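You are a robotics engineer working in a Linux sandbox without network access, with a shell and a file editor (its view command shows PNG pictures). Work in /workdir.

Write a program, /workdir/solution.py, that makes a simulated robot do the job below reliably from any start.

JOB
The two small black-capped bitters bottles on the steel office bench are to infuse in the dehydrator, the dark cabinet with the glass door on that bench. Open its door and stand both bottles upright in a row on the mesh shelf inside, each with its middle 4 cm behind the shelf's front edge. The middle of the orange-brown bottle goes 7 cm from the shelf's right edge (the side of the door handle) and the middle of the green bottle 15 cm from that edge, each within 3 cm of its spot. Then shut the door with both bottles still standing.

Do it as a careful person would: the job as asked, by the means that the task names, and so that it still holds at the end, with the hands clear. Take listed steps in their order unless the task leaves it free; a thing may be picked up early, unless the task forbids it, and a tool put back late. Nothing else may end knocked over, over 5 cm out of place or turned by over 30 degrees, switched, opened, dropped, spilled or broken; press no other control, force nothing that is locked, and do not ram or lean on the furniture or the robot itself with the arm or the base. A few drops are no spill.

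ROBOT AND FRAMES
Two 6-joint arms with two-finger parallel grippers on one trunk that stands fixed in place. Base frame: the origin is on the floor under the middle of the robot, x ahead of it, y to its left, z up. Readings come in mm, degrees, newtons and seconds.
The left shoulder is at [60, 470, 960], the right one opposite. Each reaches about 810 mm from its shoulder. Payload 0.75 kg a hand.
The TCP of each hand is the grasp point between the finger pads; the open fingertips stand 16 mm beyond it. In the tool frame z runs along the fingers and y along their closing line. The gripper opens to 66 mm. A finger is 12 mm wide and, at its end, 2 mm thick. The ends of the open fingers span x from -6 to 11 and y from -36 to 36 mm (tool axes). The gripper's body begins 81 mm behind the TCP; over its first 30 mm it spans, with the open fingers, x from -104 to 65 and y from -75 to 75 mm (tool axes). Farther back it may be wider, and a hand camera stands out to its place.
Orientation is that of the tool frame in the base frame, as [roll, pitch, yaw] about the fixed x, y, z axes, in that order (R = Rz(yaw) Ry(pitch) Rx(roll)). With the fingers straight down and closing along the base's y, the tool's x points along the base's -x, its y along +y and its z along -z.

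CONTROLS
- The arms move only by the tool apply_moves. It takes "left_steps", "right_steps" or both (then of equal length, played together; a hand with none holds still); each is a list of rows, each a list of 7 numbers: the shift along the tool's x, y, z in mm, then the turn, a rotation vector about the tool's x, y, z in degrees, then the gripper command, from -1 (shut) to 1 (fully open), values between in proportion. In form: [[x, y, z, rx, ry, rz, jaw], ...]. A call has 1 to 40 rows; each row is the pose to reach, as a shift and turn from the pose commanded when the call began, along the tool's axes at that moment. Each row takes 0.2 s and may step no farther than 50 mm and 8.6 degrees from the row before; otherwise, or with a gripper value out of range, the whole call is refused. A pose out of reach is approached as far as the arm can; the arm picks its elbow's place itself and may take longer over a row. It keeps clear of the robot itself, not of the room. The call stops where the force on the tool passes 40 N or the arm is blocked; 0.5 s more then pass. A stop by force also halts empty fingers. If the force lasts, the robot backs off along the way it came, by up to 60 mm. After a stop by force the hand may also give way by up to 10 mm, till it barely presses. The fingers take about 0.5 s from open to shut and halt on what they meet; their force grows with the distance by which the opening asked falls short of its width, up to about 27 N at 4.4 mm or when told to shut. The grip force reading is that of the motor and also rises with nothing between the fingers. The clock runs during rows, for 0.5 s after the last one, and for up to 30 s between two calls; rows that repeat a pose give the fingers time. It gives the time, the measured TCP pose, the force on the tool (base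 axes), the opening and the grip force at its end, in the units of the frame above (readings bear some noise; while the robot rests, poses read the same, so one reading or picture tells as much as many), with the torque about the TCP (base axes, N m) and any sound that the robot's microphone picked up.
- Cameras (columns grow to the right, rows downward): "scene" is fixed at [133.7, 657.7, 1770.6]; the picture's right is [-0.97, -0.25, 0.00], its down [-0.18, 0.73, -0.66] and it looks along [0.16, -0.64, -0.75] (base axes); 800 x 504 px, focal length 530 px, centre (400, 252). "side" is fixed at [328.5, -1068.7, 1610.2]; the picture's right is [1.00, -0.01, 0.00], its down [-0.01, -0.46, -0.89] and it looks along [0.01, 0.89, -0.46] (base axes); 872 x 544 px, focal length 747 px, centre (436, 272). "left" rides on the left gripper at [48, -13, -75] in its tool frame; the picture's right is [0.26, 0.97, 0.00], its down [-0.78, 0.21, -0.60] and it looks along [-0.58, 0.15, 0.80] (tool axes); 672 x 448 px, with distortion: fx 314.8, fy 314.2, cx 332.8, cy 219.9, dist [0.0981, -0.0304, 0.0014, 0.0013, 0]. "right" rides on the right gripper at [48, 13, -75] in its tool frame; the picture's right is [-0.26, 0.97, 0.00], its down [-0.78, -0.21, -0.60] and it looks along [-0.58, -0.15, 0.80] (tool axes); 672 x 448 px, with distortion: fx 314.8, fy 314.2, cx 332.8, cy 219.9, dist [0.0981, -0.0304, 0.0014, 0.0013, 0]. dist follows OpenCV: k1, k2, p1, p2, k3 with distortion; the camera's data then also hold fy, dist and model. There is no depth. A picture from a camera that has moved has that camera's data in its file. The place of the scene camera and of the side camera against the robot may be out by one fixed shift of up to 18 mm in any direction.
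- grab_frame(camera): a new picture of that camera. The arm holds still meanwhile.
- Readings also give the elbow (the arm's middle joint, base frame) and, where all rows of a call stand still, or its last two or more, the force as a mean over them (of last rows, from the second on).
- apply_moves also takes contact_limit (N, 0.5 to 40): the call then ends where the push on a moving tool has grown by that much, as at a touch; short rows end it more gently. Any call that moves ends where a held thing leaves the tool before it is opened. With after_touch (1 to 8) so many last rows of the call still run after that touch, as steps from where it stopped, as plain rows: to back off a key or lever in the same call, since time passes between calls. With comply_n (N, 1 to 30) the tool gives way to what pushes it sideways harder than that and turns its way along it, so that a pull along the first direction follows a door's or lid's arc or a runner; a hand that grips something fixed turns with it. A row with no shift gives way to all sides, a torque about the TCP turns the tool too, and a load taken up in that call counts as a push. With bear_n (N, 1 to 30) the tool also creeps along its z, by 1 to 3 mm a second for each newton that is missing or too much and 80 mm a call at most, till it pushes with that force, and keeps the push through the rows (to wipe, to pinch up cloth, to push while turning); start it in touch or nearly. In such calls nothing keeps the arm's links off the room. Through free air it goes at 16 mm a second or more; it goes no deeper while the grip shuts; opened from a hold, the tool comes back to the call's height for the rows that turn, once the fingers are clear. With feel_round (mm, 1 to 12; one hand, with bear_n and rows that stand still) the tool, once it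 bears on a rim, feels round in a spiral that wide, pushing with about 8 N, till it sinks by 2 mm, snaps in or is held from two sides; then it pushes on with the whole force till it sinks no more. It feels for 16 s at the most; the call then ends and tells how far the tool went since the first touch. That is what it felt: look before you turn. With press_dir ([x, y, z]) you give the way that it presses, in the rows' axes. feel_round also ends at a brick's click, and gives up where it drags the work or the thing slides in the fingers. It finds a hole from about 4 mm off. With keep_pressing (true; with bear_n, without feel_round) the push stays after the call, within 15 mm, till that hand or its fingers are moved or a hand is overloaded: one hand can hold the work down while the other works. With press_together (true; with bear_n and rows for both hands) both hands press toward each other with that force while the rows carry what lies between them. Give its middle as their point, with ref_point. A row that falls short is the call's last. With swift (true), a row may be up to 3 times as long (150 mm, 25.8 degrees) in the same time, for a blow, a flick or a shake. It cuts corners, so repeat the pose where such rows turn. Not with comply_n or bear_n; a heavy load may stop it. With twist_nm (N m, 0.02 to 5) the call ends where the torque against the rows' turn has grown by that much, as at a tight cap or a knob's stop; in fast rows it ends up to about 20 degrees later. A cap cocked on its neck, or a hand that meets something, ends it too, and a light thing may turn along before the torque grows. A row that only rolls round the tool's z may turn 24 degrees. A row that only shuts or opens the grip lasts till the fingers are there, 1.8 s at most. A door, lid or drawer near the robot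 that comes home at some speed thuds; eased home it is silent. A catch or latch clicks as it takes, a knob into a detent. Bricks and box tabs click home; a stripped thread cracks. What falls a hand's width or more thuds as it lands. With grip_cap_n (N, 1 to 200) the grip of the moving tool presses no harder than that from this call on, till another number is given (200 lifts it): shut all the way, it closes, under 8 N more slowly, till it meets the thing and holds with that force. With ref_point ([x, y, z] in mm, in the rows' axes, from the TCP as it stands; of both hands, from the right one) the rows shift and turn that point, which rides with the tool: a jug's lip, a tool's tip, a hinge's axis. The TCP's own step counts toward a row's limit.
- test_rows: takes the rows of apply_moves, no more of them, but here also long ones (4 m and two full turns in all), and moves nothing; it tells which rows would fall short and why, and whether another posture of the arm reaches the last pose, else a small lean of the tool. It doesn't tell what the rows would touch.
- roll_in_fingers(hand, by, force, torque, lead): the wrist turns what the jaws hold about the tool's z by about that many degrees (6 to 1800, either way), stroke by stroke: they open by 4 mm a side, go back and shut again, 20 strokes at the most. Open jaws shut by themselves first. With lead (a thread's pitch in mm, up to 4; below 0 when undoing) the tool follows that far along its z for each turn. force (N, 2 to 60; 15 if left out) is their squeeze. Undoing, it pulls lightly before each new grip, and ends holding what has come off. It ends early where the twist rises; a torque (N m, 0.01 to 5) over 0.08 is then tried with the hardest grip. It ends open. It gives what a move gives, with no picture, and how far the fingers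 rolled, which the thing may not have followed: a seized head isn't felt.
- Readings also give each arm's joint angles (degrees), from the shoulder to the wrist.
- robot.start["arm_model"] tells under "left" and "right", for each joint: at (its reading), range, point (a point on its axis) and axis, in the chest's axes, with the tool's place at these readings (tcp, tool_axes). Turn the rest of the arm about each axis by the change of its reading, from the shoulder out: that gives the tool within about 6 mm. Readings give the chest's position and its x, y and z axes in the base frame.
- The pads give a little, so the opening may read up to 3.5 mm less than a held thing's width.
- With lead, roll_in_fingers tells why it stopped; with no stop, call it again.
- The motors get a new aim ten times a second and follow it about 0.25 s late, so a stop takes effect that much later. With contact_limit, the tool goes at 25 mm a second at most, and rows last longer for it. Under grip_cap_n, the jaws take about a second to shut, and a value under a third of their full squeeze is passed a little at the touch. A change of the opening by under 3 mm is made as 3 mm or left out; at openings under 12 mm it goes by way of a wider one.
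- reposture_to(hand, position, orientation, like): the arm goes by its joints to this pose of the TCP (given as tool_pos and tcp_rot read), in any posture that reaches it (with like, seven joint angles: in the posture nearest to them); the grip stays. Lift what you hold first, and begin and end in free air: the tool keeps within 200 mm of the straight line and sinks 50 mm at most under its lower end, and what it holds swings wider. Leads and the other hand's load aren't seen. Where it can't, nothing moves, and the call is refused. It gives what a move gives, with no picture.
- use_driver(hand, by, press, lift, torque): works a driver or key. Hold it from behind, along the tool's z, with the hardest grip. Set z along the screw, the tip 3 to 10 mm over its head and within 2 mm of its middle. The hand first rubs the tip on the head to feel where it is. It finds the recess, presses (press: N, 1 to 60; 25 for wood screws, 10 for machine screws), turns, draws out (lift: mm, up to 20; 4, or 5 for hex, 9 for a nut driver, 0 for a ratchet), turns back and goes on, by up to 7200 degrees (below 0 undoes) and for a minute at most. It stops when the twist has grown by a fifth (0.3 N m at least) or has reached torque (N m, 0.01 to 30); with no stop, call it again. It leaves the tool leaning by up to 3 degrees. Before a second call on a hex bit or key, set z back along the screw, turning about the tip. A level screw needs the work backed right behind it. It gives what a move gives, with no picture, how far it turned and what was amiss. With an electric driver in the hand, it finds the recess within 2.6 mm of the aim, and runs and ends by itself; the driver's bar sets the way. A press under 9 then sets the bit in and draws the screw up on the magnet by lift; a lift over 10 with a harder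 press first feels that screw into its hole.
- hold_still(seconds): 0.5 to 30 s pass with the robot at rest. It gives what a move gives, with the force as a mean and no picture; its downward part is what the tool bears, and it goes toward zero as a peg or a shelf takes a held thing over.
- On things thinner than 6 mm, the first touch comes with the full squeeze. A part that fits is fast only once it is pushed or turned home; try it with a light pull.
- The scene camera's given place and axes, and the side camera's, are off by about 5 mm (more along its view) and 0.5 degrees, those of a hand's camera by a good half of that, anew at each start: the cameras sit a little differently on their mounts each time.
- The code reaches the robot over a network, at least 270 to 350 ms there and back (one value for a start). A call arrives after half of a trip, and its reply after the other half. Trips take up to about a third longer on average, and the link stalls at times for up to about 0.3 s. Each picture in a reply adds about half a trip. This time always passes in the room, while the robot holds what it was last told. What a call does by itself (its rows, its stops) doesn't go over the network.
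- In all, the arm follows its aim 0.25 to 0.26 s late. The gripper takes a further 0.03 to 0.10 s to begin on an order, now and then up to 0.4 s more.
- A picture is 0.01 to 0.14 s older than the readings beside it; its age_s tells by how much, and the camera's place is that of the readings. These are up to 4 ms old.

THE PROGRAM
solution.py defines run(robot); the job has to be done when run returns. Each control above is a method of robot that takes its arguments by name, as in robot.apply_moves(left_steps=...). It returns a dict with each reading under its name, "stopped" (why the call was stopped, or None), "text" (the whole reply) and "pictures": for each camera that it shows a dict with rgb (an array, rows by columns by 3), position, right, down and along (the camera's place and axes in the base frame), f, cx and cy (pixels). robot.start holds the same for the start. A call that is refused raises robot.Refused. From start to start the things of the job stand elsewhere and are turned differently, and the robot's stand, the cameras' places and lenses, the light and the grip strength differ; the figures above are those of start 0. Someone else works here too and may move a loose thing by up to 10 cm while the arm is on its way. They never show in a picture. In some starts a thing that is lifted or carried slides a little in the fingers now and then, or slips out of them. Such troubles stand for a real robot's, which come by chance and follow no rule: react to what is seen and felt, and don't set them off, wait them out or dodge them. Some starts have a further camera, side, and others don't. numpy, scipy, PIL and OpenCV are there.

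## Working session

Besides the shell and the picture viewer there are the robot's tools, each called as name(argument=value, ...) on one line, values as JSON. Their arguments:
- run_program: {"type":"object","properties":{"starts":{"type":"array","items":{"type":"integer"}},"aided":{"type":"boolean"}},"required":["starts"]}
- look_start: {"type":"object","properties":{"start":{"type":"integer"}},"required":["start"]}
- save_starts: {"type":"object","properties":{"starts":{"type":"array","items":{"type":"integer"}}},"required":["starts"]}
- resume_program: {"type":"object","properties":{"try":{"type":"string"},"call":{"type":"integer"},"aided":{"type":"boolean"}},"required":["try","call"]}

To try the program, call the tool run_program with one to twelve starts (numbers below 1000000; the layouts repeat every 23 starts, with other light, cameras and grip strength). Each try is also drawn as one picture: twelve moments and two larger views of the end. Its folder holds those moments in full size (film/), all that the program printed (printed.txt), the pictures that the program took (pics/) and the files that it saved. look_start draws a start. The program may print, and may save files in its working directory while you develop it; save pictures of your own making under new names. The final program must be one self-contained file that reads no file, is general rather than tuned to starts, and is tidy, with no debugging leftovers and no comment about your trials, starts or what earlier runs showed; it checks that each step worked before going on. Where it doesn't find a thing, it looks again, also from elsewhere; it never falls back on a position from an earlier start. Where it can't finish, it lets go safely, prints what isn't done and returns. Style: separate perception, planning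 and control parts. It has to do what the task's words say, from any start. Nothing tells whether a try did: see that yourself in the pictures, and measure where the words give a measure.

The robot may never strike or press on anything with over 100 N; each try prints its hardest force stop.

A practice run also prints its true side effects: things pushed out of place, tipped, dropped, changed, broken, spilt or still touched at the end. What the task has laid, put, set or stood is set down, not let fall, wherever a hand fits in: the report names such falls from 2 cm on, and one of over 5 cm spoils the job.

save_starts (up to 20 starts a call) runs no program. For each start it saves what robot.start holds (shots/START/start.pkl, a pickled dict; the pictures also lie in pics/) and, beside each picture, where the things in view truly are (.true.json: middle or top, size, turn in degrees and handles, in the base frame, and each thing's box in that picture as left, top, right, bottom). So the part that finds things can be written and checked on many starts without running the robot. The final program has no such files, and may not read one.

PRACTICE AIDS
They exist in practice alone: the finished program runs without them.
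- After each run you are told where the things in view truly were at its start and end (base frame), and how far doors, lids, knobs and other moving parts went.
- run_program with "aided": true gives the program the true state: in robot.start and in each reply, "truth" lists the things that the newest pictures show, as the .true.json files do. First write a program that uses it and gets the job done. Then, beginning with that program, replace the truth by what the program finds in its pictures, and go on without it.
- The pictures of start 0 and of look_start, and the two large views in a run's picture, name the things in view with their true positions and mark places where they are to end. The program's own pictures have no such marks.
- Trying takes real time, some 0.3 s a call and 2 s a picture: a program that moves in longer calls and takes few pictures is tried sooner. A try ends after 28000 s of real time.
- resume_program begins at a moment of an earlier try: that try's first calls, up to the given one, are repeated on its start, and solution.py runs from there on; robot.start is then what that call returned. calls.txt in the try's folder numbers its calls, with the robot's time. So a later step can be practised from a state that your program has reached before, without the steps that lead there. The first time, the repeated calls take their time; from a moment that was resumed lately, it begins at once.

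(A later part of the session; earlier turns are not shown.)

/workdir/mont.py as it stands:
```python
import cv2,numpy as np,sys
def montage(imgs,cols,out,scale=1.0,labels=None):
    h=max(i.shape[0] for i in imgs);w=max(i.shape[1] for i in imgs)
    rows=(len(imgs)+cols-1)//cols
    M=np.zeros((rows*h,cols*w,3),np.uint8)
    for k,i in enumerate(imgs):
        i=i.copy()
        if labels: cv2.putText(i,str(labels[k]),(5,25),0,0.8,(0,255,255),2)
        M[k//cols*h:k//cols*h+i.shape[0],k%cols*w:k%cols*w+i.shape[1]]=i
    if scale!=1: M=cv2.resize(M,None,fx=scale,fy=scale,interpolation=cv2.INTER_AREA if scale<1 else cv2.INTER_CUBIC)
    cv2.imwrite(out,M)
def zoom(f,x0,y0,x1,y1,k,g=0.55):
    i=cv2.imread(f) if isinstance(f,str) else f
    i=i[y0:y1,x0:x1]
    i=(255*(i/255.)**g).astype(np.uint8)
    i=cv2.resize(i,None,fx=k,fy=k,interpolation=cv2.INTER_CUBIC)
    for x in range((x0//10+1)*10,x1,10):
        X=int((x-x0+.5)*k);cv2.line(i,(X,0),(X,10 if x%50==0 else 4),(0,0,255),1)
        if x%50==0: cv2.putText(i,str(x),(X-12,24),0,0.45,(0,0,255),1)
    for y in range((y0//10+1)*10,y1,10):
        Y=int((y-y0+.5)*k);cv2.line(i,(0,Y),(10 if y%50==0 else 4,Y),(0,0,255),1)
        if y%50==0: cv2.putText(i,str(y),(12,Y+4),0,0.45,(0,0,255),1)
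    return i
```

```bash
cd /workdir && sed -n 300,330p src/1_perception.py; cat src/2_planning.py
```

```text
    return value, np.stack([(function(at + step * e) - value) / step for e in np.eye(len(at))], -1)


def starting_points(view, outline, uv, jacobian, spread, count):
    """A few distinct guesses of the unknowns that put the outline near edges, by random search."""
    _, sizes, directions = np.linalg.svd(jacobian.reshape(2 * len(uv), -1), full_matrices=False)
    sizes, directions = sizes[:6] / np.sqrt(len(uv)) + 1e-6, directions[:6]
    motion = np.moveaxis(jacobian @ directions.T, -1, 0).reshape(len(sizes), -1)
    random = np.random.default_rng(0)
    draws = 1.1 * random.normal(size=(int(min(500 * spread, 6000)), len(sizes)))
    for blur, jitter in ((np.clip(spread / 5, 1.2, 2.5), 1.5), (1.2, 0)):
        scores = edge_scores(view, outline, uv + (draws @ motion).reshape(len(draws), -1, 2), blur)
        scores -= 0.002 * len(uv) * (draws ** 2).sum(1)
        best = []
        for _ in range(20 if jitter else count):
            best.append(draws[scores.argmax()])
            scores[length((draws - best[-1]) * sizes) < 2] = -np.inf
        draws = np.repeat(best, 150, axis=0)
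        draws += np.minimum(jitter / sizes, 1) * random.normal(size=draws.shape)
    return np.array(best) @ directions


def fit_outline(view, outline, lay, count, noise, tries):
    """Find the unknowns, each with a standard normal prior, that lay an outline on the picture.

    lay(unknowns) places the view and returns the outline as it would then lie.
    Returns the unknowns, their information matrix and the number of samples that agree.
    """
    def pixels(unknowns):
        points = lay(unknowns).point
        return view.project(points)


# ======================================================================================
# Planning
# ======================================================================================

WAY_SCALE = np.array([1, 1, 1, 3.0, 3.0])
YAWS = np.arange(-120, 121, 5)
HANDLE_OPENING, RELEASE_OPENING = 28.0, 54.0
CARRY_HEIGHT = 18.0
LEAST_CLEARANCE = 3.0
# A little behind the spots and a little apart, so that the bottles touch neither the rim nor each other.
AIM = {"orange": SPOT["orange"] + [9, -4, 0], "green": SPOT["green"] + [9, 5, 0]}
# Where a bottle's foot waits before it goes in: midway between ceiling and rim, or ceiling and tab.
GATE = {"orange": np.array([-48, -258, 93.0]), "green": np.array([-48, AIM["green"][1], 103.0])}


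def discomfort(clearance):
    """A cost that rises steeply as the clearance shrinks."""
    return np.exp(-np.clip(clearance, -20, None) / 7) + 1000.0 * (clearance < LEAST_CLEARANCE)


def between(ways, step):
    """Ways along the straight legs between the given ones, at most a step apart."""
    ways = np.asarray(ways, float)
    legs = [np.linspace(a, b, int(length((b - a) * WAY_SCALE) / step) + 2)[1:] for a, b in zip(ways, ways[1:])]
    return np.vstack([ways[:1], *legs])


def cap_way(foot, yaw, pitch):
    """The way that holds the cap of a standing bottle."""
    yaw, pitch = np.broadcast_arrays(yaw, pitch)
    height = 130 + 5 * ramp(pitch, 0, 40)
    return moved(np.concatenate([foot + height[..., None] * Z, np.stack([yaw, pitch], -1)], -1), ahead=2)


def carrying_way(held, foot, yaw, pitch):
    """The way that brings the foot of a held bottle (tool frame) to a point."""
    way = np.array([0, 0, 0, yaw, pitch], float)
    way[:3] = foot - held.under(way_pose(way)).foot
    return way


def drawn_back(way, distance):
    """The way from which the fingers slide on to the given one, and never from below."""
    back = moved(way, along=-distance)
    back[..., 2] = np.maximum(back[..., 2], np.asarray(way)[..., 2])
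    return back


def handle_way(angle, yaw, pitch):
    """The way that pinches the door's handle."""
    angle, yaw, pitch = np.broadcast_arrays(angle, yaw, pitch)
    bar = rot(2, -angle) @ HANDLE + 156 * Z
    return moved(np.concatenate([bar, np.stack([yaw, pitch], -1)], -1), along=7)


@dataclass
class Plan:
    side: str
    cost: float
    ways: np.ndarray
    angles: np.ndarray = None


@dataclass
class Planner:
    """Finds the ways of one arm among the cabinet, its door, the bottles and the other arm."""
    calibration: Calibration
    side: str
    door: float
    bottles: list
    other_arm: tuple

    def joints(self, ways):
        return solve_joints(self.calibration.cabinet() @ way_pose(ways), self.side)

    def without(self, bottle):
        return replace(self, bottles=[other for other in self.bottles if other is not bottle])

    def clearance(self, ways, opening, held=None, door=None, at_handle=False):
        """For each way, the least gap to anything; a degree to a joint's limit counts as 4 mm."""
        shape = np.shape(ways)[:-1]
        ways = np.reshape(ways, (-1, 5))
        q = self.joints(ways)
        read = q - self.calibration.offsets(self.side)
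        result = 4 * np.minimum(read - JOINT_LOW, JOINT_HIGH - read).min(1)
        live = result > 0
        if live.any():
            door = np.broadcast_to(self.door if door is None else door, shape).reshape(-1)
            gaps = self._gaps(ways[live], q[live], opening, held, door[live], at_handle)
            result[live] = np.minimum(result[live], gaps)
        return result.reshape(shape)

    def _gaps(self, ways, q, opening, held, door, at_handle):
        to_cabinet = inverse(self.calibration.cabinet())
        centres, radii = arm_balls(q, self.side, opening)
        centres = transform(to_cabinet, centres)
        upper, hand = len(UPPER_BALLS), len(UPPER_BALLS) + len(FORE_BALLS)
        gaps = [centres[..., 2] - radii]
        if held is not None:
            balls = held.balls()
            centres = np.concatenate([centres, transform(way_pose(ways), balls[:, :3])], 1)
            radii = np.r_[radii, balls[:, 3]]
        gaps += [box_distance(centres, box) - radii for box in (*CABINET_BOXES, *KEEP_OUT_BOXES)]
        gaps += [bottle.distance(centres) - radii for bottle in self.bottles]

        fingers = np.zeros(len(radii))
        fingers[hand:hand + len(finger_balls(opening))] = at_handle
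        on_door = centres @ rot(2, -door)
        gaps += [box_distance(on_door, box) - radii + 9 * fingers for box in (DOOR_BOX, *HANDLE_BOXES)]

        big = radii >= 9
        for others, sizes in (self.other_arm, (centres[:, :upper], radii[:upper])):
            mine = big & (np.arange(len(radii)) >= hand) if others.ndim == 3 else big
            apart = length(centres[:, mine, None] - others[..., None, sizes >= 9, :])
            gaps.append((apart - sizes[sizes >= 9]).min(-1) - radii[mine] - 10)
        for side in SIDES:
            shoulder = transform(to_cabinet, SHOULDER[side][None])[0]
            beyond = centres[:, upper:] - shoulder
            beyond[..., 2] = np.maximum(beyond[..., 2], 0)
            gaps.append(length(beyond) - radii[upper:] - 70)
        return np.min([gap.min(1) for gap in gaps], axis=0)

    def route(self, start, goal, opening, held=None, level=False):
        """A free path between two ways, or None. A level one keeps their height and pitch."""
        start, goal = np.array(start, float), np.array(goal, float)
        ends = self.clearance([start, goal], opening, held)
        low = np.minimum(start, goal) - [220, 220, 0 if level else 20, 50, 0 if held else 20]
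        high = np.maximum(start, goal) + [150, 220, 0 if level else 200, 50, 0 if held else 40]

        for wanted in (40, 22, 10, 4):
            def reach(a, b):
                """How far the leg from a to b is free, and whether that is all of it."""
                ways = between([a, b], max(8, 0.5 * wanted))
                need = np.full(len(ways), float(wanted))
                for end, gap in zip((start, goal), ends):
                    need = np.minimum(need, gap - 2 + 0.2 * length((ways - end) * WAY_SCALE))
                free = self.clearance(ways, opening, held) >= need
                free[1:] &= np.abs(np.diff(self.joints(ways), axis=0)).max(1) < 45
                free[0] = True
                return (b, True) if free.all() else (ways[max(free.argmin() - 2, 0)], False)

            path = connect(start, goal, low, high, reach)
            if path:
                return shortened(path, reach)
        return None

    def vantage(self, target, distances, heights, pitches, near):
        """Ways, the most convenient first, from which the hand's camera sees a point."""
        options = grid(distances, heights, YAWS[::2], pitches)
        ways = np.c_[np.tile(target[:2], (len(options), 1)), options[:, 1:]]
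        ways[:, :3] -= options[:, :1] * rot(2, options[:, 2])[..., 0]
        costs = discomfort(self.clearance(ways, FULL_OPENING) / 2.5) + length((ways - near) * WAY_SCALE) / 1500
        costs[hidden(target, moved(ways, along=-80)[:, :3], self.door, ())] = np.inf
        return [ways[k] for k in np.argsort(costs) if costs[k] < 5]

    def swings(self, start, end):
        """Plans that swing the door by its handle from one angle to each step toward another.

        The round bar turns in the fingers, so the hand's yaw and pitch are free at each step.
        """
        angles = np.linspace(start, end, int(abs(end - start) / 5.01) + 2)
        shoulder = transform(inverse(self.calibration.cabinet()), SHOULDER[self.side][None])
        centres, radii = np.vstack([self.other_arm[0], shoulder]), np.r_[self.other_arm[1], 70]
        room = (box_distance(centres @ rot(2, -angles), DOOR_BOX) - radii).min(1) > 20
        angles = angles[:max(1, np.cumprod(room).sum())]
        holds = grid(YAWS, np.arange(15, 86, 10))
        ways = handle_way(angles[:, None], holds[:, 0], holds[:, 1])
        door = np.broadcast_to(angles[:, None], ways.shape[:2])
        slant = np.abs(holds[:, 0] + door)

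        def cost_at(chosen, back, opening):
            costs = np.full(door.shape, 1e4)
            there = moved(ways[chosen], along=-back)
            costs[chosen] = discomfort(self.clearance(there, opening, None, door[chosen], True))
            return costs

        costs = cost_at(slant <= 90, 0, 2 * HANDLE_RADIUS) + 0.03 * (slant / 60) ** 2 + 0.01 * (holds[:, 1] / 45) ** 2
        loose = sum(cost_at(costs < 1000, back, HANDLE_OPENING) for back in (0, 25, 60))
        change = np.abs(holds[:, None] - holds[None])
        step = np.where((change <= 10).all(-1), 0.0003 * (change ** 2).sum(-1), np.inf)

        total, came_from, plans = costs[0] + loose[0], [], []
        for k in range(1, len(angles)):
            came_from.append((total + step).argmin(1))
            total = (total + step).min(1) + costs[k]
            chain = [(total + loose[k]).argmin()]
            cost = (total + loose[k])[chain[0]]
            for previous in came_from[::-1]:
                chain.insert(0, previous[chain[0]])
            smooth = np.pad(holds[chain], ((1, 1), (0, 0)), "reflect", reflect_type="odd")
            smooth = (smooth[:-2] + 2 * smooth[1:-1] + smooth[2:]) / 4
            if cost < 1000:
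                plans.append(Plan(self.side, cost, handle_way(angles[:k + 1], *smooth.T), angles[:k + 1]))
        return plans

    def grasps(self, bottle, pitch):
        """For each yaw: the way that takes a standing bottle by its cap, and the cost of it."""
        ways = cap_way(bottle.foot, YAWS, pitch)
        gaps = [self.clearance(drawn_back(ways, back), FULL_OPENING) for back in (0, 25, 50, 75)]
        gaps.append(self.without(bottle).clearance(moved(ways, up=CARRY_HEIGHT), 2 * CAP_RADIUS))
        return ways, discomfort(np.array(gaps)).sum(0)

    def shelving(self, colour, held, pitch):
        """The best plan to bring a held bottle from in front of the cabinet on to its spot.

        Its ways: low before the gate, at the gate, over the spot, on the spot, and drawn back.
        """
        gate, aim = GATE[colour], AIM[colour]
        feet = [[*gate[:2], CARRY_HEIGHT], gate, [*aim[:2], gate[2]], aim + 4 * Z]
        best = Plan(self.side, np.inf, None)
        for yaw in np.arange(-30, 41, 2.5):
            ways = np.array([carrying_way(held, foot, yaw, pitch) for foot in np.array(feet)])
            if self.clearance(ways, 2 * CAP_RADIUS).min() < LEAST_CLEARANCE:
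                continue
            ways[3, 2] -= 4
            ways = np.vstack([ways, moved(ways[3], ahead=-130)])
            going = np.linspace(ways[:3], ways[1:4] + [0, 0, 4, 0, 0], 5)
            cost = discomfort(self.clearance(going, 2 * CAP_RADIUS, held)).mean(0).sum()
            cost += discomfort(self.clearance(going, 2 * CAP_RADIUS)).max(0).sum()
            cost += discomfort(self.clearance(np.linspace(ways[3], ways[4], 5), RELEASE_OPENING)).max()
            cost += 0.02 * (yaw / 15) ** 2
            if cost < best.cost:
                best = Plan(self.side, cost, ways)
        return best

    def delivery(self, colour, bottle):
        """The best plan whose one way takes a bottle so that it can be shelved, or None."""
        rest, options = self.without(bottle), []
        for pitch in (-15, -10, -5):
            ways, costs = self.grasps(bottle, pitch)
            if costs.min() < 1000:
                held = bottle.under(inverse(way_pose(ways[0])))
                shelving = rest.shelving(colour, held, pitch)
                if shelving.cost < 1000:
                    costs = costs + shelving.cost + 0.05 * ((YAWS - shelving.ways[0, 3]) / 45) ** 2
                    options += [(costs[k], ways[k], held, shelving.ways[0]) for k in np.argsort(costs)[:2]]
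        for cost, way, held, gate in sorted(options, key=lambda option: option[0])[:3]:
            if cost < 1000 and rest.carry(moved(way, up=CARRY_HEIGHT), gate, held):
                return Plan(self.side, cost, way[None])
        return None

    def carry(self, start, goal, held):
        """A path for a held bottle: low over the bench if there is one."""
        return (self.route(start, goal, 2 * CAP_RADIUS, held, level=True)
                or self.route(start, goal, 2 * CAP_RADIUS, held))

    def removal(self, bottle, places):
        """The best plan (way to take, way to set down) to move a bottle to one of these places, or None."""
        rest, options = self.without(bottle), []
        for pitch in (-10, 15, 35, 55, 75):
            ways, costs = self.grasps(bottle, pitch)
            for k in np.argsort(costs)[:2]:
                for rank, place in enumerate(places if costs[k] < 1000 else ()):
                    there = Bottle(place)
                    down, more = replace(rest, bottles=rest.bottles + [there]).grasps(there, pitch)
                    more = more + 0.1 * ((YAWS - YAWS[k]) / 30) ** 2 + 0.02 * rank
                    options.append((costs[k] + more.min(), ways[k], down[more.argmin()]))
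        for cost, way, down in sorted(options, key=lambda option: option[0])[:3]:
            held = bottle.under(inverse(way_pose(way)))
            if cost < 1000 and rest.carry(moved(way, up=CARRY_HEIGHT), moved(down, up=CARRY_HEIGHT), held):
                return Plan(self.side, cost, np.array([way, down]))
        return None


def connect(start, goal, low, high, reach, rounds=150):
    """A path from start to goal by two random trees that grow toward each other, or None."""
    if reach(start, goal)[1]:
        return [start, goal]
    random = np.random.default_rng(0)
    trees = [[[start]], [[goal]]]

    def grow(tree, target):
        branch = min(tree, key=lambda path: length((path[-1] - target) * WAY_SCALE))
        way, arrived = reach(branch[-1], target)
        tree.append(branch + [way])
        return tree[-1], arrived

    for k in range(rounds):
        near, _ = grow(trees[k % 2], random.uniform(low, high))
        far, arrived = grow(trees[1 - k % 2], near[-1])
        if arrived:
            path = near + far[-2::-1]
            return path[::-1] if k % 2 else path
    return None


def shortened(path, reach):
    """The path with its detours cut, from both ends."""
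    for _ in range(2):
        ways, path, at = between(path, 50), path[:1], 0
        while at < len(ways) - 1:
            at = next(k for k in range(len(ways) - 1, at, -1) if k == at + 1 or reach(ways[at], ways[k])[1])
            path.append(ways[at])
        path = path[::-1]
    return path


def in_swing(foot):
    """Whether the opening door would come near a bottle that stands there."""
    return foot[0] < BODY_RADIUS and length(foot[:2]) < DOOR_WIDTH + BODY_RADIUS + 9


def free_places(bottle, others, count):
    """Places on the bench, the nearest first, clear of its edges, the door's swing and the other bottles."""
    places = grid(np.arange(BENCH_FRONT + 38, 0, 6), np.arange(BENCH_RIGHT + 42, -250, 6), [0])
    places = places[length(places) > DOOR_WIDTH + BODY_RADIUS + 24]
    costs = length(places - bottle.foot * [1, 1, 0])
    for other in others:
        gap = other.distance(places + 34 * Z) - BODY_RADIUS
        costs = costs + 3 * np.maximum(30 - gap, 0) + np.where(gap < 10, np.inf, 0)
    chosen = []
    while len(chosen) < count and np.isfinite(costs.min()):
        chosen.append(places[costs.argmin()])
        costs[length(places - chosen[-1]) < 25] = np.inf
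    return chosen
```

```bash
cd /workdir && cat src/3_control.py
```

```text
# ======================================================================================
# Control: the arms
# ======================================================================================

FAST, STEADY, SLOW = 26.0, 16.0, 8.0    # mm to a row


class Setback(Exception):
    """A step went wrong in a way that another try may mend."""


class Trouble(Exception):
    """The job cannot be finished."""


class Station:
    """What the parts share: the robot, its latest readings, and the calibration."""

    def __init__(self, robot):
        self.robot, self.reading, self.calibration = robot, robot.start, None
        self.gains = {name: white_balance(picture["rgb"]) for name, picture in robot.start["pictures"].items()}
        self.fixed_cameras = [name for name in ("scene", "side") if name in self.gains]

    def view(self, camera):
        picture = self.robot.grab_frame(camera=camera)["pictures"][camera]
        gains = self.gains.setdefault(camera, white_balance(picture["rgb"]))
        return View(camera, picture, self.reading, gains)


class Arm:
    """Moves one hand through ways, making up for the joints' offsets, friction and sag."""

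    FRICTION = np.array([0.35, 0.75, 0.6, 0.3, 0.3, 0.3])

    def __init__(self, station, side):
        self.station, self.side = station, side
        self.jaw = 1.0
        self._take_stock()

    def _take_stock(self):
        """Start afresh from the measured pose, as the robot does after a stop."""
        self.aim = tool_of(self.station.reading, self.side)
        self.lead, self.bias = np.zeros(6), np.zeros(6)

    @property
    def joints(self):
        return joints_of(self.station.reading, self.side)

    @property
    def opening(self):
        return self.station.reading[f"{self.side}_grip_width"]

    @property
    def pose(self):
        return self.station.calibration.hand(self.side, self.joints)

    @property
    def way(self):
        return way_of(self.pose)

    def _joints_for(self, ways):
        calibration = self.station.calibration
        return solve_joints(calibration.cabinet() @ way_pose(ways), self.side) - calibration.offsets(self.side)

    def _send(self, targets, **options):
        """Command a series of joint angles. Returns why the robot stopped, or None."""
        poses, last = [], solve_joints(self.aim, self.side)
        for q in np.clip(targets, JOINT_LOW - 0.5, JOINT_HIGH + 0.5):
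            step = shift_and_turn(inverse(forward(last, self.side)) @ forward(q, self.side))
            count = int(max(length(step[:3]) / 42, length(step[3:]) / 7, np.abs(q - last).max() / 9)) + 1
            poses += list(forward(np.linspace(last, q, count + 1)[1:], self.side))
            last = q
        for first in range(0, len(poses), 40):
            batch = np.array(poses[first:first + 40])
            rows = np.c_[shift_and_turn(inverse(self.aim) @ batch), np.full(len(batch), self.jaw)]
            reply = self.station.robot.apply_moves(**{f"{self.side}_steps": rows.tolist()}, **options)
            self.station.reading, self.aim = reply, batch[-1]
            astray = length(tool_of(reply, self.side)[:3, 3] - self.aim[:3, 3]) > 45
            if reply["stopped"] or astray or "out of reach" in reply["text"]:
                self._take_stock()
                return reply["stopped"] or "the hand fell short"
        return None

    def attempt(self, ways, pace, **options):
        """Go through ways from where the hand is. Returns why the robot stopped, or None."""
        ways = between([self.way, *ways], pace)
        ways = np.vstack([ways[0], np.average(ways[:2], 0, (2, 1)), ways[1:-1],
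                          np.average(ways[-2:], 0, (1, 3)), ways[-1]])
        q, targets = self._joints_for(ways), []
        for now, change in zip(q[1:], np.diff(q, axis=0)):
            self.lead = np.clip(self.lead + 3 * change, -self.FRICTION, self.FRICTION)
            targets.append(now + self.lead + self.bias)
        return self._send(targets, **options)

    def follow(self, ways, pace):
        stopped = self.attempt(ways, pace)
        if stopped:
            raise Setback(f"the {self.side} arm was stopped: {stopped}")

    def settle(self, way, tolerance=2.0):
        """Correct what is left between the hand and a way that it has gone to."""
        for _ in range(4):
            miss = self._joints_for(way) - self.joints
            if length(self.pose[:3, 3] - way[:3]) < tolerance and np.abs(miss).max() < 1.2:
                return
            active = np.abs(miss) > 0.1
            self.bias = np.clip(self.bias + miss * active, -3, 3)
            self.lead = np.where(active, np.sign(miss) * self.FRICTION, self.lead)
            stopped = self._send([self._joints_for(way) + self.lead + self.bias] * 2)
            if stopped:
                raise Setback(f"the {self.side} arm was stopped: {stopped}")

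    def go(self, ways, pace, tolerance=2.0):
        self.follow(ways, pace)
        self.settle(ways[-1], tolerance)

    def set_opening(self, opening):
        """Open or shut the fingers where the hand is."""
        self.jaw = 2 * opening / FULL_OPENING - 1
        rows = [[0, 0, 0, 0, 0, 0, self.jaw]] * 3
        self.station.reading = self.station.robot.apply_moves(**{f"{self.side}_steps": rows})
        if self.station.reading["stopped"]:
            self._take_stock()


# ======================================================================================
# Control: the job
# ======================================================================================

FRONT = np.array([0.0, -200, 170])
FRONT_VIEWS = (np.array([-270.0, -190, 270, 0, 40]), np.array([-200.0, -290, 250, 25, 35]))
REST = np.array([220.0, 0, 210])    # from the shoulder, fingers down
STAND_OFF = 75.0


def other_side(side):
    return SIDES[1 - SIDES.index(side)]


class Job:
    def __init__(self, robot):
        self.station = Station(robot)
        self.arms = {side: Arm(self.station, side) for side in SIDES}
        self.bottles = {}           # at rest, in the cabinet frame
        self.held = None            # colour, and bottle in the tool frame
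        self.arm = None
        self.surveyed = set()
        self.undone = ["the door is not opened", *(f"the {c} bottle is not on its spot" for c in COLOURS),
                       "the door is not shut again"]

    @property
    def calibration(self):
        return self.station.calibration

    def do(self):
        self.find_dehydrator()
        self.persist(self.open_door, 4)
        self.persist(self.shelve_bottles, 8)
        self.persist(self.shut_door, 4)

    def persist(self, step, tries):
        for _ in range(tries):
            try:
                return step()
            except Setback as setback:
                print(f"Setback: {setback}.")
                self.let_go()
        raise Trouble("too many setbacks")

    # ---- looking ----

    def obstacles(self, but=None):
        bottles = [bottle for colour, bottle in self.bottles.items() if colour != but]
        if self.held and self.held[0] != but:
            bottles.append(self.held[1].under(self.arm.pose))
        return bottles

    def look(self, camera):
        """A placed view. Those of the hands improve the calibration."""
        view = self.station.view(camera)
        if camera in SIDES:
            self.calibration.loosen(camera)
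            view.support = self.calibration.absorb(view, self.obstacles())
        else:
            view.support = deepcopy(self.calibration).absorb(view, self.obstacles())
        return view

    def spot(self, view, colour):
        """Search a view for a bottle, and note where it is."""
        for lying in (False, True):
            bottle = find_bottle(view, colour, resting_poses(lying), self.calibration.door, self.obstacles(colour))
            if bottle:
                self.bottles[colour] = bottle
                return True
        return False

    def review(self, colours):
        """Look for bottles with the fixed cameras. Returns the colours that they do not show."""
        missing = list(colours)
        for camera in self.station.fixed_cameras:
            if missing:
                view = self.look(camera)
                missing = [colour for colour in missing if not self.spot(view, colour)]
        return missing

    def locate(self, colours):
        """Find bottles, with the hand's camera from several sides if the fixed ones do not show them."""
        missing = self.review(colours)
        targets = [self.bottles[colour].at(100) for colour in missing if colour in self.bottles]
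        for target in targets + [[-90, -390, 100], [-20, -200, 100], [-120, -250, 50], [60, -410, 100]]:
            if missing and self.go_to_vantage(np.array(target, float), self.arm.way):
                view = self.look(self.arm.side)
                missing = self.review([colour for colour in missing if not self.spot(view, colour)])
        if missing:
            raise Trouble(f"the {missing[0]} bottle is nowhere to be seen")

    def measure_door(self):
        """The door's angle, from the hand's camera in front of the cabinet or else from a fixed one."""
        for near in FRONT_VIEWS:
            cameras = [self.arm.side] * self.go_to_vantage(FRONT, near) + self.station.fixed_cameras
            for camera in cameras:
                view = self.station.view(camera)
                self.calibration.loosen(self.arm.side)
                if self.calibration.find_door(view, self.obstacles()):
                    if camera in SIDES:
                        self.calibration.absorb(view, self.obstacles())
                    return self.calibration.door
        raise Setback("the door's angle could not be seen")

    # ---- getting about ----

    def planner(self, side=None):
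        """A planner for an arm, with the other one where it is, or at rest if it would have to make room."""
        side = side or self.arm.side
        other = self.arms[other_side(side)]
        joints = other.joints if self.arm and side == self.arm.side else self.rest_joints(other.side)
        balls = self.calibration.arm(other.side, joints, FULL_OPENING)
        return Planner(self.calibration, side, self.calibration.door, list(self.bottles.values()), balls)

    def rest_joints(self, side):
        return solve_joints(pose(rot(1, 180), SHOULDER[side] + REST), side)

    def travel(self, goal):
        """Take the empty hand to a way. Tells whether there was a route."""
        path = self.planner().route(self.arm.way, goal, self.arm.opening)
        if path:
            self.arm.follow(path[1:], FAST)
        return bool(path)

    def go_to_vantage(self, target, near):
        self.arm.jaw = 1.0
        ways = self.planner().vantage(target, (210, 270, 330), (250, 290), (35, 45), near)
        return any(self.travel(way) for way in ways[:3])

    def park(self, side):
        arm, working = self.arms[side], self.arm
        rest = way_of(self.calibration.hand(side, self.rest_joints(side)))
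        if length(arm.way[:3] - rest[:3]) > 60:
            self.arm = arm
            self.travel(rest)
            self.arm = working

    def engage(self, side):
        """Make an arm the working one. Tells whether its camera has seen the cabinet."""
        if self.arm is not self.arms[side]:
            self.park(other_side(side))
            self.arm = self.arms[side]
        if side not in self.surveyed:
            for near in FRONT_VIEWS:
                if self.go_to_vantage(FRONT, near) and self.look(side).support:
                    self.surveyed.add(side)
        return side in self.surveyed

    def best_plan(self, make):
        """The plan of the working arm, or that of the other one if the working arm has none."""
        for side in (self.arm.side, other_side(self.arm.side)):
            plan = make(self.planner(side))
            if plan:
                return plan
        return None

    def let_go(self):
        """Set down what the hand holds, open it, and draw it back."""
        if self.arm is None:
            return
        if self.held and self.arm.opening > CAP_RADIUS:
            foot = self.held[1].under(self.arm.pose)
            self.set_down(moved(self.arm.way, up=SHELF_HEIGHT * foot.on_shelf - foot.foot[2]))
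        self.held = None
        if self.arm.jaw < -0.9:
            self.arm.set_opening(RELEASE_OPENING if self.arm.opening > CAP_RADIUS else HANDLE_OPENING)
        back = drawn_back(self.arm.way, 50)
        now, then = self.planner().clearance([self.arm.way, back], self.arm.opening)
        if then > min(now, 10):
            self.arm.attempt([back], SLOW)

    # ---- the cabinet and its door ----

    def find_dehydrator(self):
        for _ in range(2):
            views = [self.station.view(camera) for camera in self.station.fixed_cameras]
            for place in find_cabinet(views)[:3]:
                self.station.calibration, self.bottles, self.arm = Calibration(*place), {}, None
                self.review(COLOURS)
                choice = self.choose_opening()
                if choice and self.engage(choice.side):
                    self.wanted_angle = choice.angles[-1]
                    return
            for side in SIDES:
                self.park(side)
        raise Trouble("the dehydrator was not found within reach")

    def choose_opening(self):
        """The arm that opens the door, and how far: so that both bottles can then be shelved with ease."""
        bottles = dict(self.bottles)
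        for colour, bottle in self.bottles.items():
            if in_swing(bottle.foot):
                places = free_places(bottle, [other for other in bottles.values() if other is not bottle], 1)
                bottles[colour] = Bottle(places[0]) if places else bottle
        planners = {side: replace(self.planner(side), bottles=list(bottles.values())) for side in SIDES}

        def shelving_cost(side, angle):
            cost = 0.0
            for colour in COLOURS:
                bottle = bottles.get(colour, Bottle(np.array([-100.0, -400, 0])))
                plan = replace(planners[side], door=angle, bottles=[bottle]).delivery(colour, bottle)
                cost += plan.cost if plan else 100
            return cost

        options = []
        for side in SIDES:
            swings = [plan for plan in planners[side].swings(0, 102) if plan.angles[-1] > 55]
            options += swings[3:-1:3] + swings[-1:]
        costs = {(side, angle): shelving_cost(side, angle)
                 for side in SIDES for angle in {plan.angles[-1] for plan in options}}

        def merit(plan):
            angle = plan.angles[-1]
            return 0.15 * plan.cost + min(costs[plan.side, angle], costs[other_side(plan.side), angle] + 2)

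        return min(options, key=merit, default=None)

    def swing_door(self, angle, press=0.0, before=None):
        """Take the handle and swing the door to an angle, and then further by press."""
        def swing(planner):
            plans = planner.swings(max(planner.door, 0), angle)
            return plans[-1] if plans and abs(plans[-1].angles[-1] - angle) < (11 if angle else 1) else None

        plan = self.best_plan(swing)
        if not plan:
            raise Setback("no arm can swing the door")
        self.engage(plan.side)
        arm = self.arm
        self.approach(moved(plan.ways[0], along=-60), HANDLE_OPENING)
        self.look(arm.side)
        ways = handle_way(np.r_[self.calibration.door, plan.angles[1:]], *plan.ways[:, 3:].T)
        arm.go([moved(ways[0], along=-40)], SLOW)
        arm.go([ways[0]], SLOW)
        if before:
            before()
        arm.set_opening(0)
        if not 4 < arm.opening < 15:
            raise Setback("the fingers missed the handle")
        ways[-1] = handle_way(plan.angles[-1] - press, *ways[-1, 3:])
        stopped = arm.attempt(ways[1:-1], STEADY) or arm.attempt(ways[-1:], SLOW / 2)
        bar = moved(arm.way, along=-7)
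        turned = np.degrees(np.arctan2(HANDLE[1], HANDLE[0]) - np.arctan2(bar[1], bar[0]))
        self.calibration.expect_door(np.clip((turned + 90) % 360 - 90, 0, 105), 2)
        if stopped or arm.opening < 4:
            print(f"The door may not have followed: {stopped or 'the handle left the fingers'}.")
        arm.set_opening(HANDLE_OPENING)
        arm.follow([moved(arm.way, along=-60)], SLOW)
        return self.measure_door()

    def approach(self, way, opening):
        self.arm.set_opening(opening)
        if not self.travel(way):
            raise Setback("there is no free route")
        self.arm.settle(way, 3)

    def open_door(self):
        self.locate(COLOURS)
        for colour in COLOURS:
            if in_swing(self.bottles[colour].foot):
                self.move_aside(colour)

        def check_swing():
            self.review(COLOURS)
            if any(in_swing(bottle.foot) for bottle in self.bottles.values()):
                raise Setback("a bottle stands in the door's way")

        if self.swing_door(self.wanted_angle, before=check_swing) < self.wanted_angle - 12:
            raise Setback("the door is not open far enough")

    def shut_door(self):
        if self.swing_door(0, press=0.7) > 1.2:
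            raise Setback("the door is still ajar")

    # ---- the bottles ----

    def sight(self, colour):
        """Check with the hand's camera that a bottle stands where it is thought to, and refine its place."""
        view, bottle = self.look(self.arm.side), self.bottles[colour]
        seen = bottle
        for doubt in (4, 2):
            seen, share = track_bottle(view, colour, seen, [doubt, doubt, 2], self.calibration.door, self.obstacles(colour))
        if share < 0.4 or length(seen.foot - bottle.foot) > 15:
            self.spot(view, colour)
            raise Setback(f"the {colour} bottle is not where it was")
        self.bottles[colour] = seen
        return seen

    def pick_up(self, colour, way):
        arm = self.arm
        self.approach(drawn_back(way, STAND_OFF), FULL_OPENING)
        way = cap_way(self.sight(colour).foot, *way[3:])
        arm.go([drawn_back(way, 35)], SLOW)
        self.look(arm.side)
        arm.go([way], SLOW)
        self.look(arm.side)
        arm.set_opening(0)
        if not 25 < arm.opening < 36:
            raise Setback(f"the fingers missed the {colour} bottle's cap")
        held = self.bottles.pop(colour).under(inverse(arm.pose))
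        self.held = colour, held
        self.look(arm.side)
        self.unloaded_bias = arm.bias.copy()
        arm.go([moved(way, up=CARRY_HEIGHT)], SLOW, 3)
        self.look(arm.side)

    def carry(self, goal):
        path = self.planner().carry(self.arm.way, goal, self.held[1])
        if not path:
            raise Setback("there is no free route for the bottle")
        self.arm.go(path[1:], STEADY, 3)

    def set_down(self, way):
        """Lower the held bottle until it stands, and open the fingers."""
        arm, (colour, held) = self.arm, self.held
        arm.attempt([moved(way, up=8)], SLOW)
        self.look(arm.side)
        arm.attempt([moved(way, up=-8)], 2, contact_limit=8)
        self.look(arm.side)
        bottle = held.under(arm.pose)
        arm.set_opening(RELEASE_OPENING)
        arm.bias = self.unloaded_bias
        self.held = None
        self.bottles[colour] = Bottle(np.r_[bottle.foot[:2], SHELF_HEIGHT * bottle.on_shelf])
        self.look(arm.side)

    def move_aside(self, colour):
        bottle = self.bottles[colour]
        places = free_places(bottle, self.obstacles(colour), 4)
        plan = self.best_plan(lambda planner: planner.removal(bottle, places))
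        if not plan:
            raise Setback(f"the {colour} bottle cannot be moved aside")
        self.engage(plan.side)
        self.pick_up(colour, plan.ways[0])
        self.carry(moved(plan.ways[1], up=CARRY_HEIGHT))
        self.set_down(plan.ways[1])
        self.arm.follow([drawn_back(self.arm.way, STAND_OFF)], SLOW)
        self.sight(colour)

    def in_place(self, colour):
        bottle = self.bottles.get(colour)
        return bool(bottle) and bottle.upright and length(bottle.foot - SPOT[colour]) < SPOT_TOLERANCE - 6

    def shelve(self, colour, plan):
        self.engage(plan.side)
        arm, pitch = self.arm, plan.ways[0, 4]
        self.pick_up(colour, plan.ways[0])
        ways = self.planner().shelving(colour, self.held[1], pitch).ways
        if ways is None:
            raise Setback("there is no way into the cabinet")
        self.carry(ways[0])
        self.look(arm.side)
        arm.go(ways[1:2], STEADY)
        self.look(arm.side)
        arm.settle(ways[1])
        arm.go(ways[2:3], SLOW, 3)
        self.look(arm.side)
        self.set_down(ways[3])
        arm.follow([moved(arm.way, ahead=-130)], SLOW)
        self.sight(colour)

    def shelve_bottles(self):
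        for _ in range(4):
            waiting = [colour for colour in COLOURS if not self.in_place(colour)]
            if not waiting:
                return
            self.locate(waiting)
            for colour in waiting:
                plan = self.best_plan(lambda planner: planner.delivery(colour, self.bottles[colour]))
                if plan:
                    self.shelve(colour, plan)
                    break
            else:
                self.move_aside(waiting[0])
        raise Setback("the bottles are not in place")


def run(robot):
    job = Job(robot)
    try:
        job.do()
        print("Done: both bottles stand on their spots and the door is shut.")
    except (Trouble, Setback, robot.Refused) as trouble:
        job.let_go()
        print(f"Not done, because {trouble}.")
```

```bash
cd /workdir && cat src/9_debug.py; cat dev.py; cat fake.py; ls runs/005_start0 runs/005_start0/pics | head -80
```

```text
# ---------------- development logging ----------------
import pickle as _pk, time as _tm, traceback as _tb
np.set_printoptions(precision=1, suppress=True, linewidth=200)
_LOG, _J = [], {}
_trace = open('trace.txt', 'w')
def _p(*a): print(*a, file=_trace, flush=True)
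class _Proxy:
    def __init__(s, r): s._r = r; s.start = r.start; s.Refused = r.Refused; s.n = 0; s.pic = 0
    def __getattr__(s, name):
        f = getattr(s._r, name)
        def call(**kw):
            r = f(**kw); s.n += 1
            e = {k: v for k, v in r.items() if k != 'pictures'}
            if r.get('pictures'):
                e['pictures'] = {c: {**p, 'rgb': cv2.imencode('.png', p['rgb'])[1]} for c, p in r['pictures'].items()}
            _LOG.append((s.n, name, kw, e))
            return r
        return call
def _wrap(cls, name, after=None, before=None):
    f = getattr(cls, name)
    def g(self, *a, **k):
        if before: before(self, *a, **k)
        t = _tm.process_time(); r = f(self, *a, **k)
        if after: after(self, r, _tm.process_time() - t, *a, **k)
        return r
    setattr(cls, name, g)
def _sent(arm, r, t, targets, **o):
    R = arm.station.reading; s = arm.side
    _p(f"  #{_J['r'].n} t={R['clock']:.0f} {s[0]} n={len(targets)} way", arm.way, 'lag', (targets[-1] - arm.joints).round(2).tolist(), 'bias', arm.bias.round(1).tolist(), 'F', R[s + '_force'], 'w', arm.opening, r or '', R.get('heard') or '')
def _absorbed(c, r, t, view, bottles=(), tries=5):
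    if 'job' not in _J or _J['job'].calibration is None: return
    d = ''
    if view.camera in SIDES: d = (c.hand(view.camera, view.joints[view.camera])[:3, 3] - _J['h0']), c.offsets(view.camera)
    _p(f"  #{_J['r'].n} see {view.camera} {r:.0f}/{len(c.expected_outline(view, bottles))} door {c.door:.1f}", *d)
    _LOG.append((_J['r'].n, 'absorb', view.camera, deepcopy((_J['c0'], c, _J['job'].bottles, _J['job'].held))))
def _pre(c, view, *a, **k):
    _J['c0'] = deepcopy(c)
    if view.camera in SIDES: _J['h0'] = c.hand(view.camera, view.joints[view.camera])[:3, 3]
_wrap(Arm, '_send', _sent)
_wrap(Arm, 'set_opening', lambda a, r, t, o: _p(f"  #{_J['r'].n} jaw {o:.0f} -> {a.opening} way", a.way, a.station.reading['stopped'] or '', a.station.reading.get('heard') or ''))
_wrap(Arm, 'attempt', lambda a, r, t, w, *x, **k: _p('      miss', a.way - w[-1]))
_wrap(Calibration, 'absorb', _absorbed, _pre)
_wrap(Job, 'spot', lambda j, r, t, v, c: _p('    spot', v.camera, c, r and (j.bottles[c].foot, j.bottles[c].axis)))
_wrap(Job, 'choose_opening', lambda j, r, t: _p('choose', r and (r.side, r.angles[-1]), '%.0fs' % t))
for _n in [n for n in ('open_door', 'shut_door', 'swing_door', 'pick_up', 'carry', 'set_down', 'move_aside', 'shelve', 'let_go', 'park', 'measure_door', 'locate', 'stand_up', 'adjust') if hasattr(Job, n)]:
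    _wrap(Job, _n, None, lambda j, *a, _n=_n, **k: _p(_n.upper(), *[x for x in a if not isinstance(x, Plan)]))
_track = track_bottle
def track_bottle(view, colour, bottle, *a, **k):
    r = _track(view, colour, bottle, *a, **k)
    if view.camera in SIDES: _p('    track', colour, r[0].foot, (r[0].axis * 57.3)[:2], 'by', r[0].foot - bottle.foot, '%.2f' % r[1])
    return r
_init = Job.__init__
def _jinit(self, robot): _init(self, robot); _J['job'] = self
Job.__init__ = _jinit
_sinit = Setback.__init__
Setback.__init__ = lambda s, *a: (_p('!! SETBACK', *a), _sinit(s, *a))[1]
_run = run
def run(robot):
    _J['r'] = _Proxy(robot)
    try: _run(_J['r'])
    except Exception: _tb.print_exc(); _p(_tb.format_exc()); print(_tb.format_exc())
    finally:
        j = _J['job']; print('END', {c: b.foot for c, b in j.bottles.items()}, 'calls', _J['r'].n, 'clock', j.station.reading['clock'])
        def plain(x):
            if isinstance(x, Calibration): return ('cal', x.state, x.covariance)
            if isinstance(x, Bottle): return ('bottle', x.foot, x.axis)
            if isinstance(x, dict): return {k: plain(v) for k, v in x.items()}
            if isinstance(x, (tuple, list)): return type(x)(plain(v) for v in x)
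            return x
        _pk.dump((plain(_LOG), j.station.gains), open('log.pkl', 'wb'))
import glob,pickle,time,sys,types
import numpy as np
np.set_printoptions(precision=1,suppress=True,linewidth=200)
_src=''.join(open(f).read() for f in sorted(glob.glob('/workdir/src/[0-8]_*.py')))
open('/workdir/prog.py','w').write(_src)
from prog import *
import prog,lib0
from mont import montage
def drawo(view,rgb,outl,k=1,g=.6):
    im=(255*(rgb[...,::-1]/255.)**g).astype(np.uint8).copy()
    if k!=1: im=cv2.resize(im,None,fx=k,fy=k,interpolation=cv2.INTER_CUBIC)
    for o in outl:
        if not len(o): continue
        t,n,f=match_edges(view,o,2);uv=view.project(o.point);ok=f&(np.abs(((uv-t)*n).sum(1))<1)
        for u,a in zip(uv,ok): cv2.circle(im,tuple((((u+.5)*k-.5)*4).astype(int)),4,(0,255,0) if a else (0,0,255),-1,cv2.LINE_AA,2)
    return im
def sviews(st,cams): return [View(c,st['pictures'][c],st,white_balance(st['pictures'][c]['rgb'])) for c in cams]
def truecab(s):
    C=lib0.cabframe(lib0.truth(s)['dehydrator door']);return np.array([C[0,3],C[1,3],np.degrees(np.arctan2(C[1,0],C[0,0]))]),C
"""Kinematic stand-in for the robot, with perception replaced by the truth: finds plain bugs and planning dead ends."""
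from dev import *
NAME={'orange':'orange bitters bottle','green':'celery bitters bottle'}
class Fake:
    class Refused(Exception): pass
    def __init__(s,st,cab,B):
        s.start=st;s.r=dict(st);s.cmd={k:tool_of(st,k) for k in SIDES};s.cab=cab;s.B=B;s.held=None;s.door=0;s.t=0;s.n=0;s.low=99;s.cal=Calibration(*cab)
    def grab_frame(s,camera): return {'pictures':s.start['pictures']}
    def apply_moves(s,**kw):
        side='right' if 'right_steps' in kw else 'left';rows=np.array(kw[side+'_steps']);assert len(rows)<=40
        P=[s.cmd[side]]+[s.cmd[side]@nudge(r[:6]) for r in rows]
        for a,b in zip(P,P[1:]):
            d=shift_and_turn(inverse(a)@b);assert length(d[:3])<=50 and length(d[3:])<=8.6,d
        s.cmd[side]=T=P[-1];q=solve_joints(T,side);s.t+=.2*len(rows)+.8;s.n+=1
        r=dict(s.r);r['stopped']=None;r['text']='';r['clock']=s.t
        r[side+'_tool_pos']=T[:3,3];r[side+'_tcp_rot']=Rotation.from_matrix(T[:3,:3]).as_euler('xyz',degrees=True)
        r[side+'_joint angles']=np.insert(q if side=='right' else q*[-1,1,1,-1,1,-1],2,0)
        H=inverse(s.cal.cabinet())@T;w=(rows[-1,6]+1)*33
        if s.held=='door':
            bar=moved(way_of(H),along=-7);s.door=float(np.clip((np.degrees(np.arctan2(HANDLE[1],HANDLE[0])-np.arctan2(bar[1],bar[0]))+90)%360-90,0,105))
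        elif s.held: s.B[s.held[0]]=s.held[1].under(H)
        if w>1:
            if s.held and s.held!='door':
                b=s.B[s.held[0]]
                s.B[s.held[0]]=Bottle(np.r_[b.foot[:2],60*(b.foot[2]>30)])
            s.held=None
        elif not s.held:
            if length(H[:3,3]-rot(2,-s.door)@HANDLE-156*Z)<18: s.held='door'
            for c,b in s.B.items():
                if length(H[:3,3]-b.at(131))<14: s.held=(c,b.under(inverse(H)))
        r[side+'_grip_width']=w if w>1 else 0 if not s.held else 9 if s.held=='door' else 30
        if 'contact_limit' in kw: r['stopped']='touch'
        s.r=r;return r
def play(st,cab,B,verbose=False):
    prog.Arm.FRICTION=np.zeros(6)
    F=Fake(st,cab,B)
    class V:
        def __init__(s,camera,*a): s.camera=camera;s.support=100
    prog.View=V;prog.find_cabinet=lambda v:[cab]
    Calibration.absorb=lambda *a,**k:100
    def fd(c,v,b): c.expect_door(F.door,.4);return True
    Calibration.find_door=fd
    prog.find_bottle=lambda v,c,*a,**k:deepcopy(F.B[c])
    prog.track_bottle=lambda v,c,*a,**k:(deepcopy(F.B[c]),.8)
    if hasattr(prog,'track_held'): prog.track_held=lambda v,c,*a,**k:(deepcopy(F.B[c]),.8)
    steps=[]
    class J(Job): pass
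    for n in ('pick_up','move_aside','swing_door','park','stand_up','adjust'):
        if hasattr(Job,n):
            def w(self,*a,_n=n,**k):
                steps.append(_n[:5]+':'+(self.arm.side[0] if self.arm else ''))
                return getattr(Job,_n)(self,*a,**k)
            setattr(J,n,w)
    prog.Job=J;t0=time.time()
    try: prog.run(F)
    finally: prog.Job=Job
    print('   ',' '.join(s for s in steps if s[:4]!='park'),'| cpu %.0f clock %.0f calls %d door %.1f'%(time.time()-t0,F.t,F.n,F.door),[b.foot.round().tolist() for b in F.B.values()],flush=True)
def layout(s):
    st=lib0.start(s);t,C=truecab(s);T=lib0.truth(s)
    return st,t,{c:Bottle(lib0.xf(lib0.inv(C),[*T[NAME[c]]['centre'][:2],900])) for c in COLOURS}
if __name__=='__main__':
    for s in map(int,sys.argv[1:]):
        print('==',s,end=' ');play(*layout(s))
runs/005_start0:
calls.txt
film
film.png
log.pkl
pics
printed.txt
solution.py
trace.txt

runs/005_start0/pics:
000_left.json
000_left.png
000_right.json
000_right.png
000_scene.json
000_scene.png
000_side.json
000_side.png
001_scene.json
001_scene.png
002_side.json
002_side.png
003_scene.json
003_scene.png
006_right.json
006_right.png
008_right.json
008_right.png
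009_scene.json
009_scene.png
013_right.json
013_right.png
016_scene.json
016_scene.png
017_side.json
017_side.png
027_right.json
027_right.png
028_scene.json
028_scene.png
029_scene.json
029_scene.png
033_right.json
033_right.png
035_right.json
035_right.png
038_right.json
038_right.png
040_right.json
040_right.png
045_right.json
045_right.png
049_right.json
049_right.png
053_right.json
053_right.png
057_right.json
057_right.png
059_right.json
059_right.png
061_right.json
061_right.png
064_right.json
064_right.png
067_right.json
067_right.png
069_scene.json
069_scene.png
075_right.json
075_right.png
077_right.json
077_right.png
080_right.json
080_right.png
082_right.json
082_right.png
085_right.json
085_right.png
092_right.json
```

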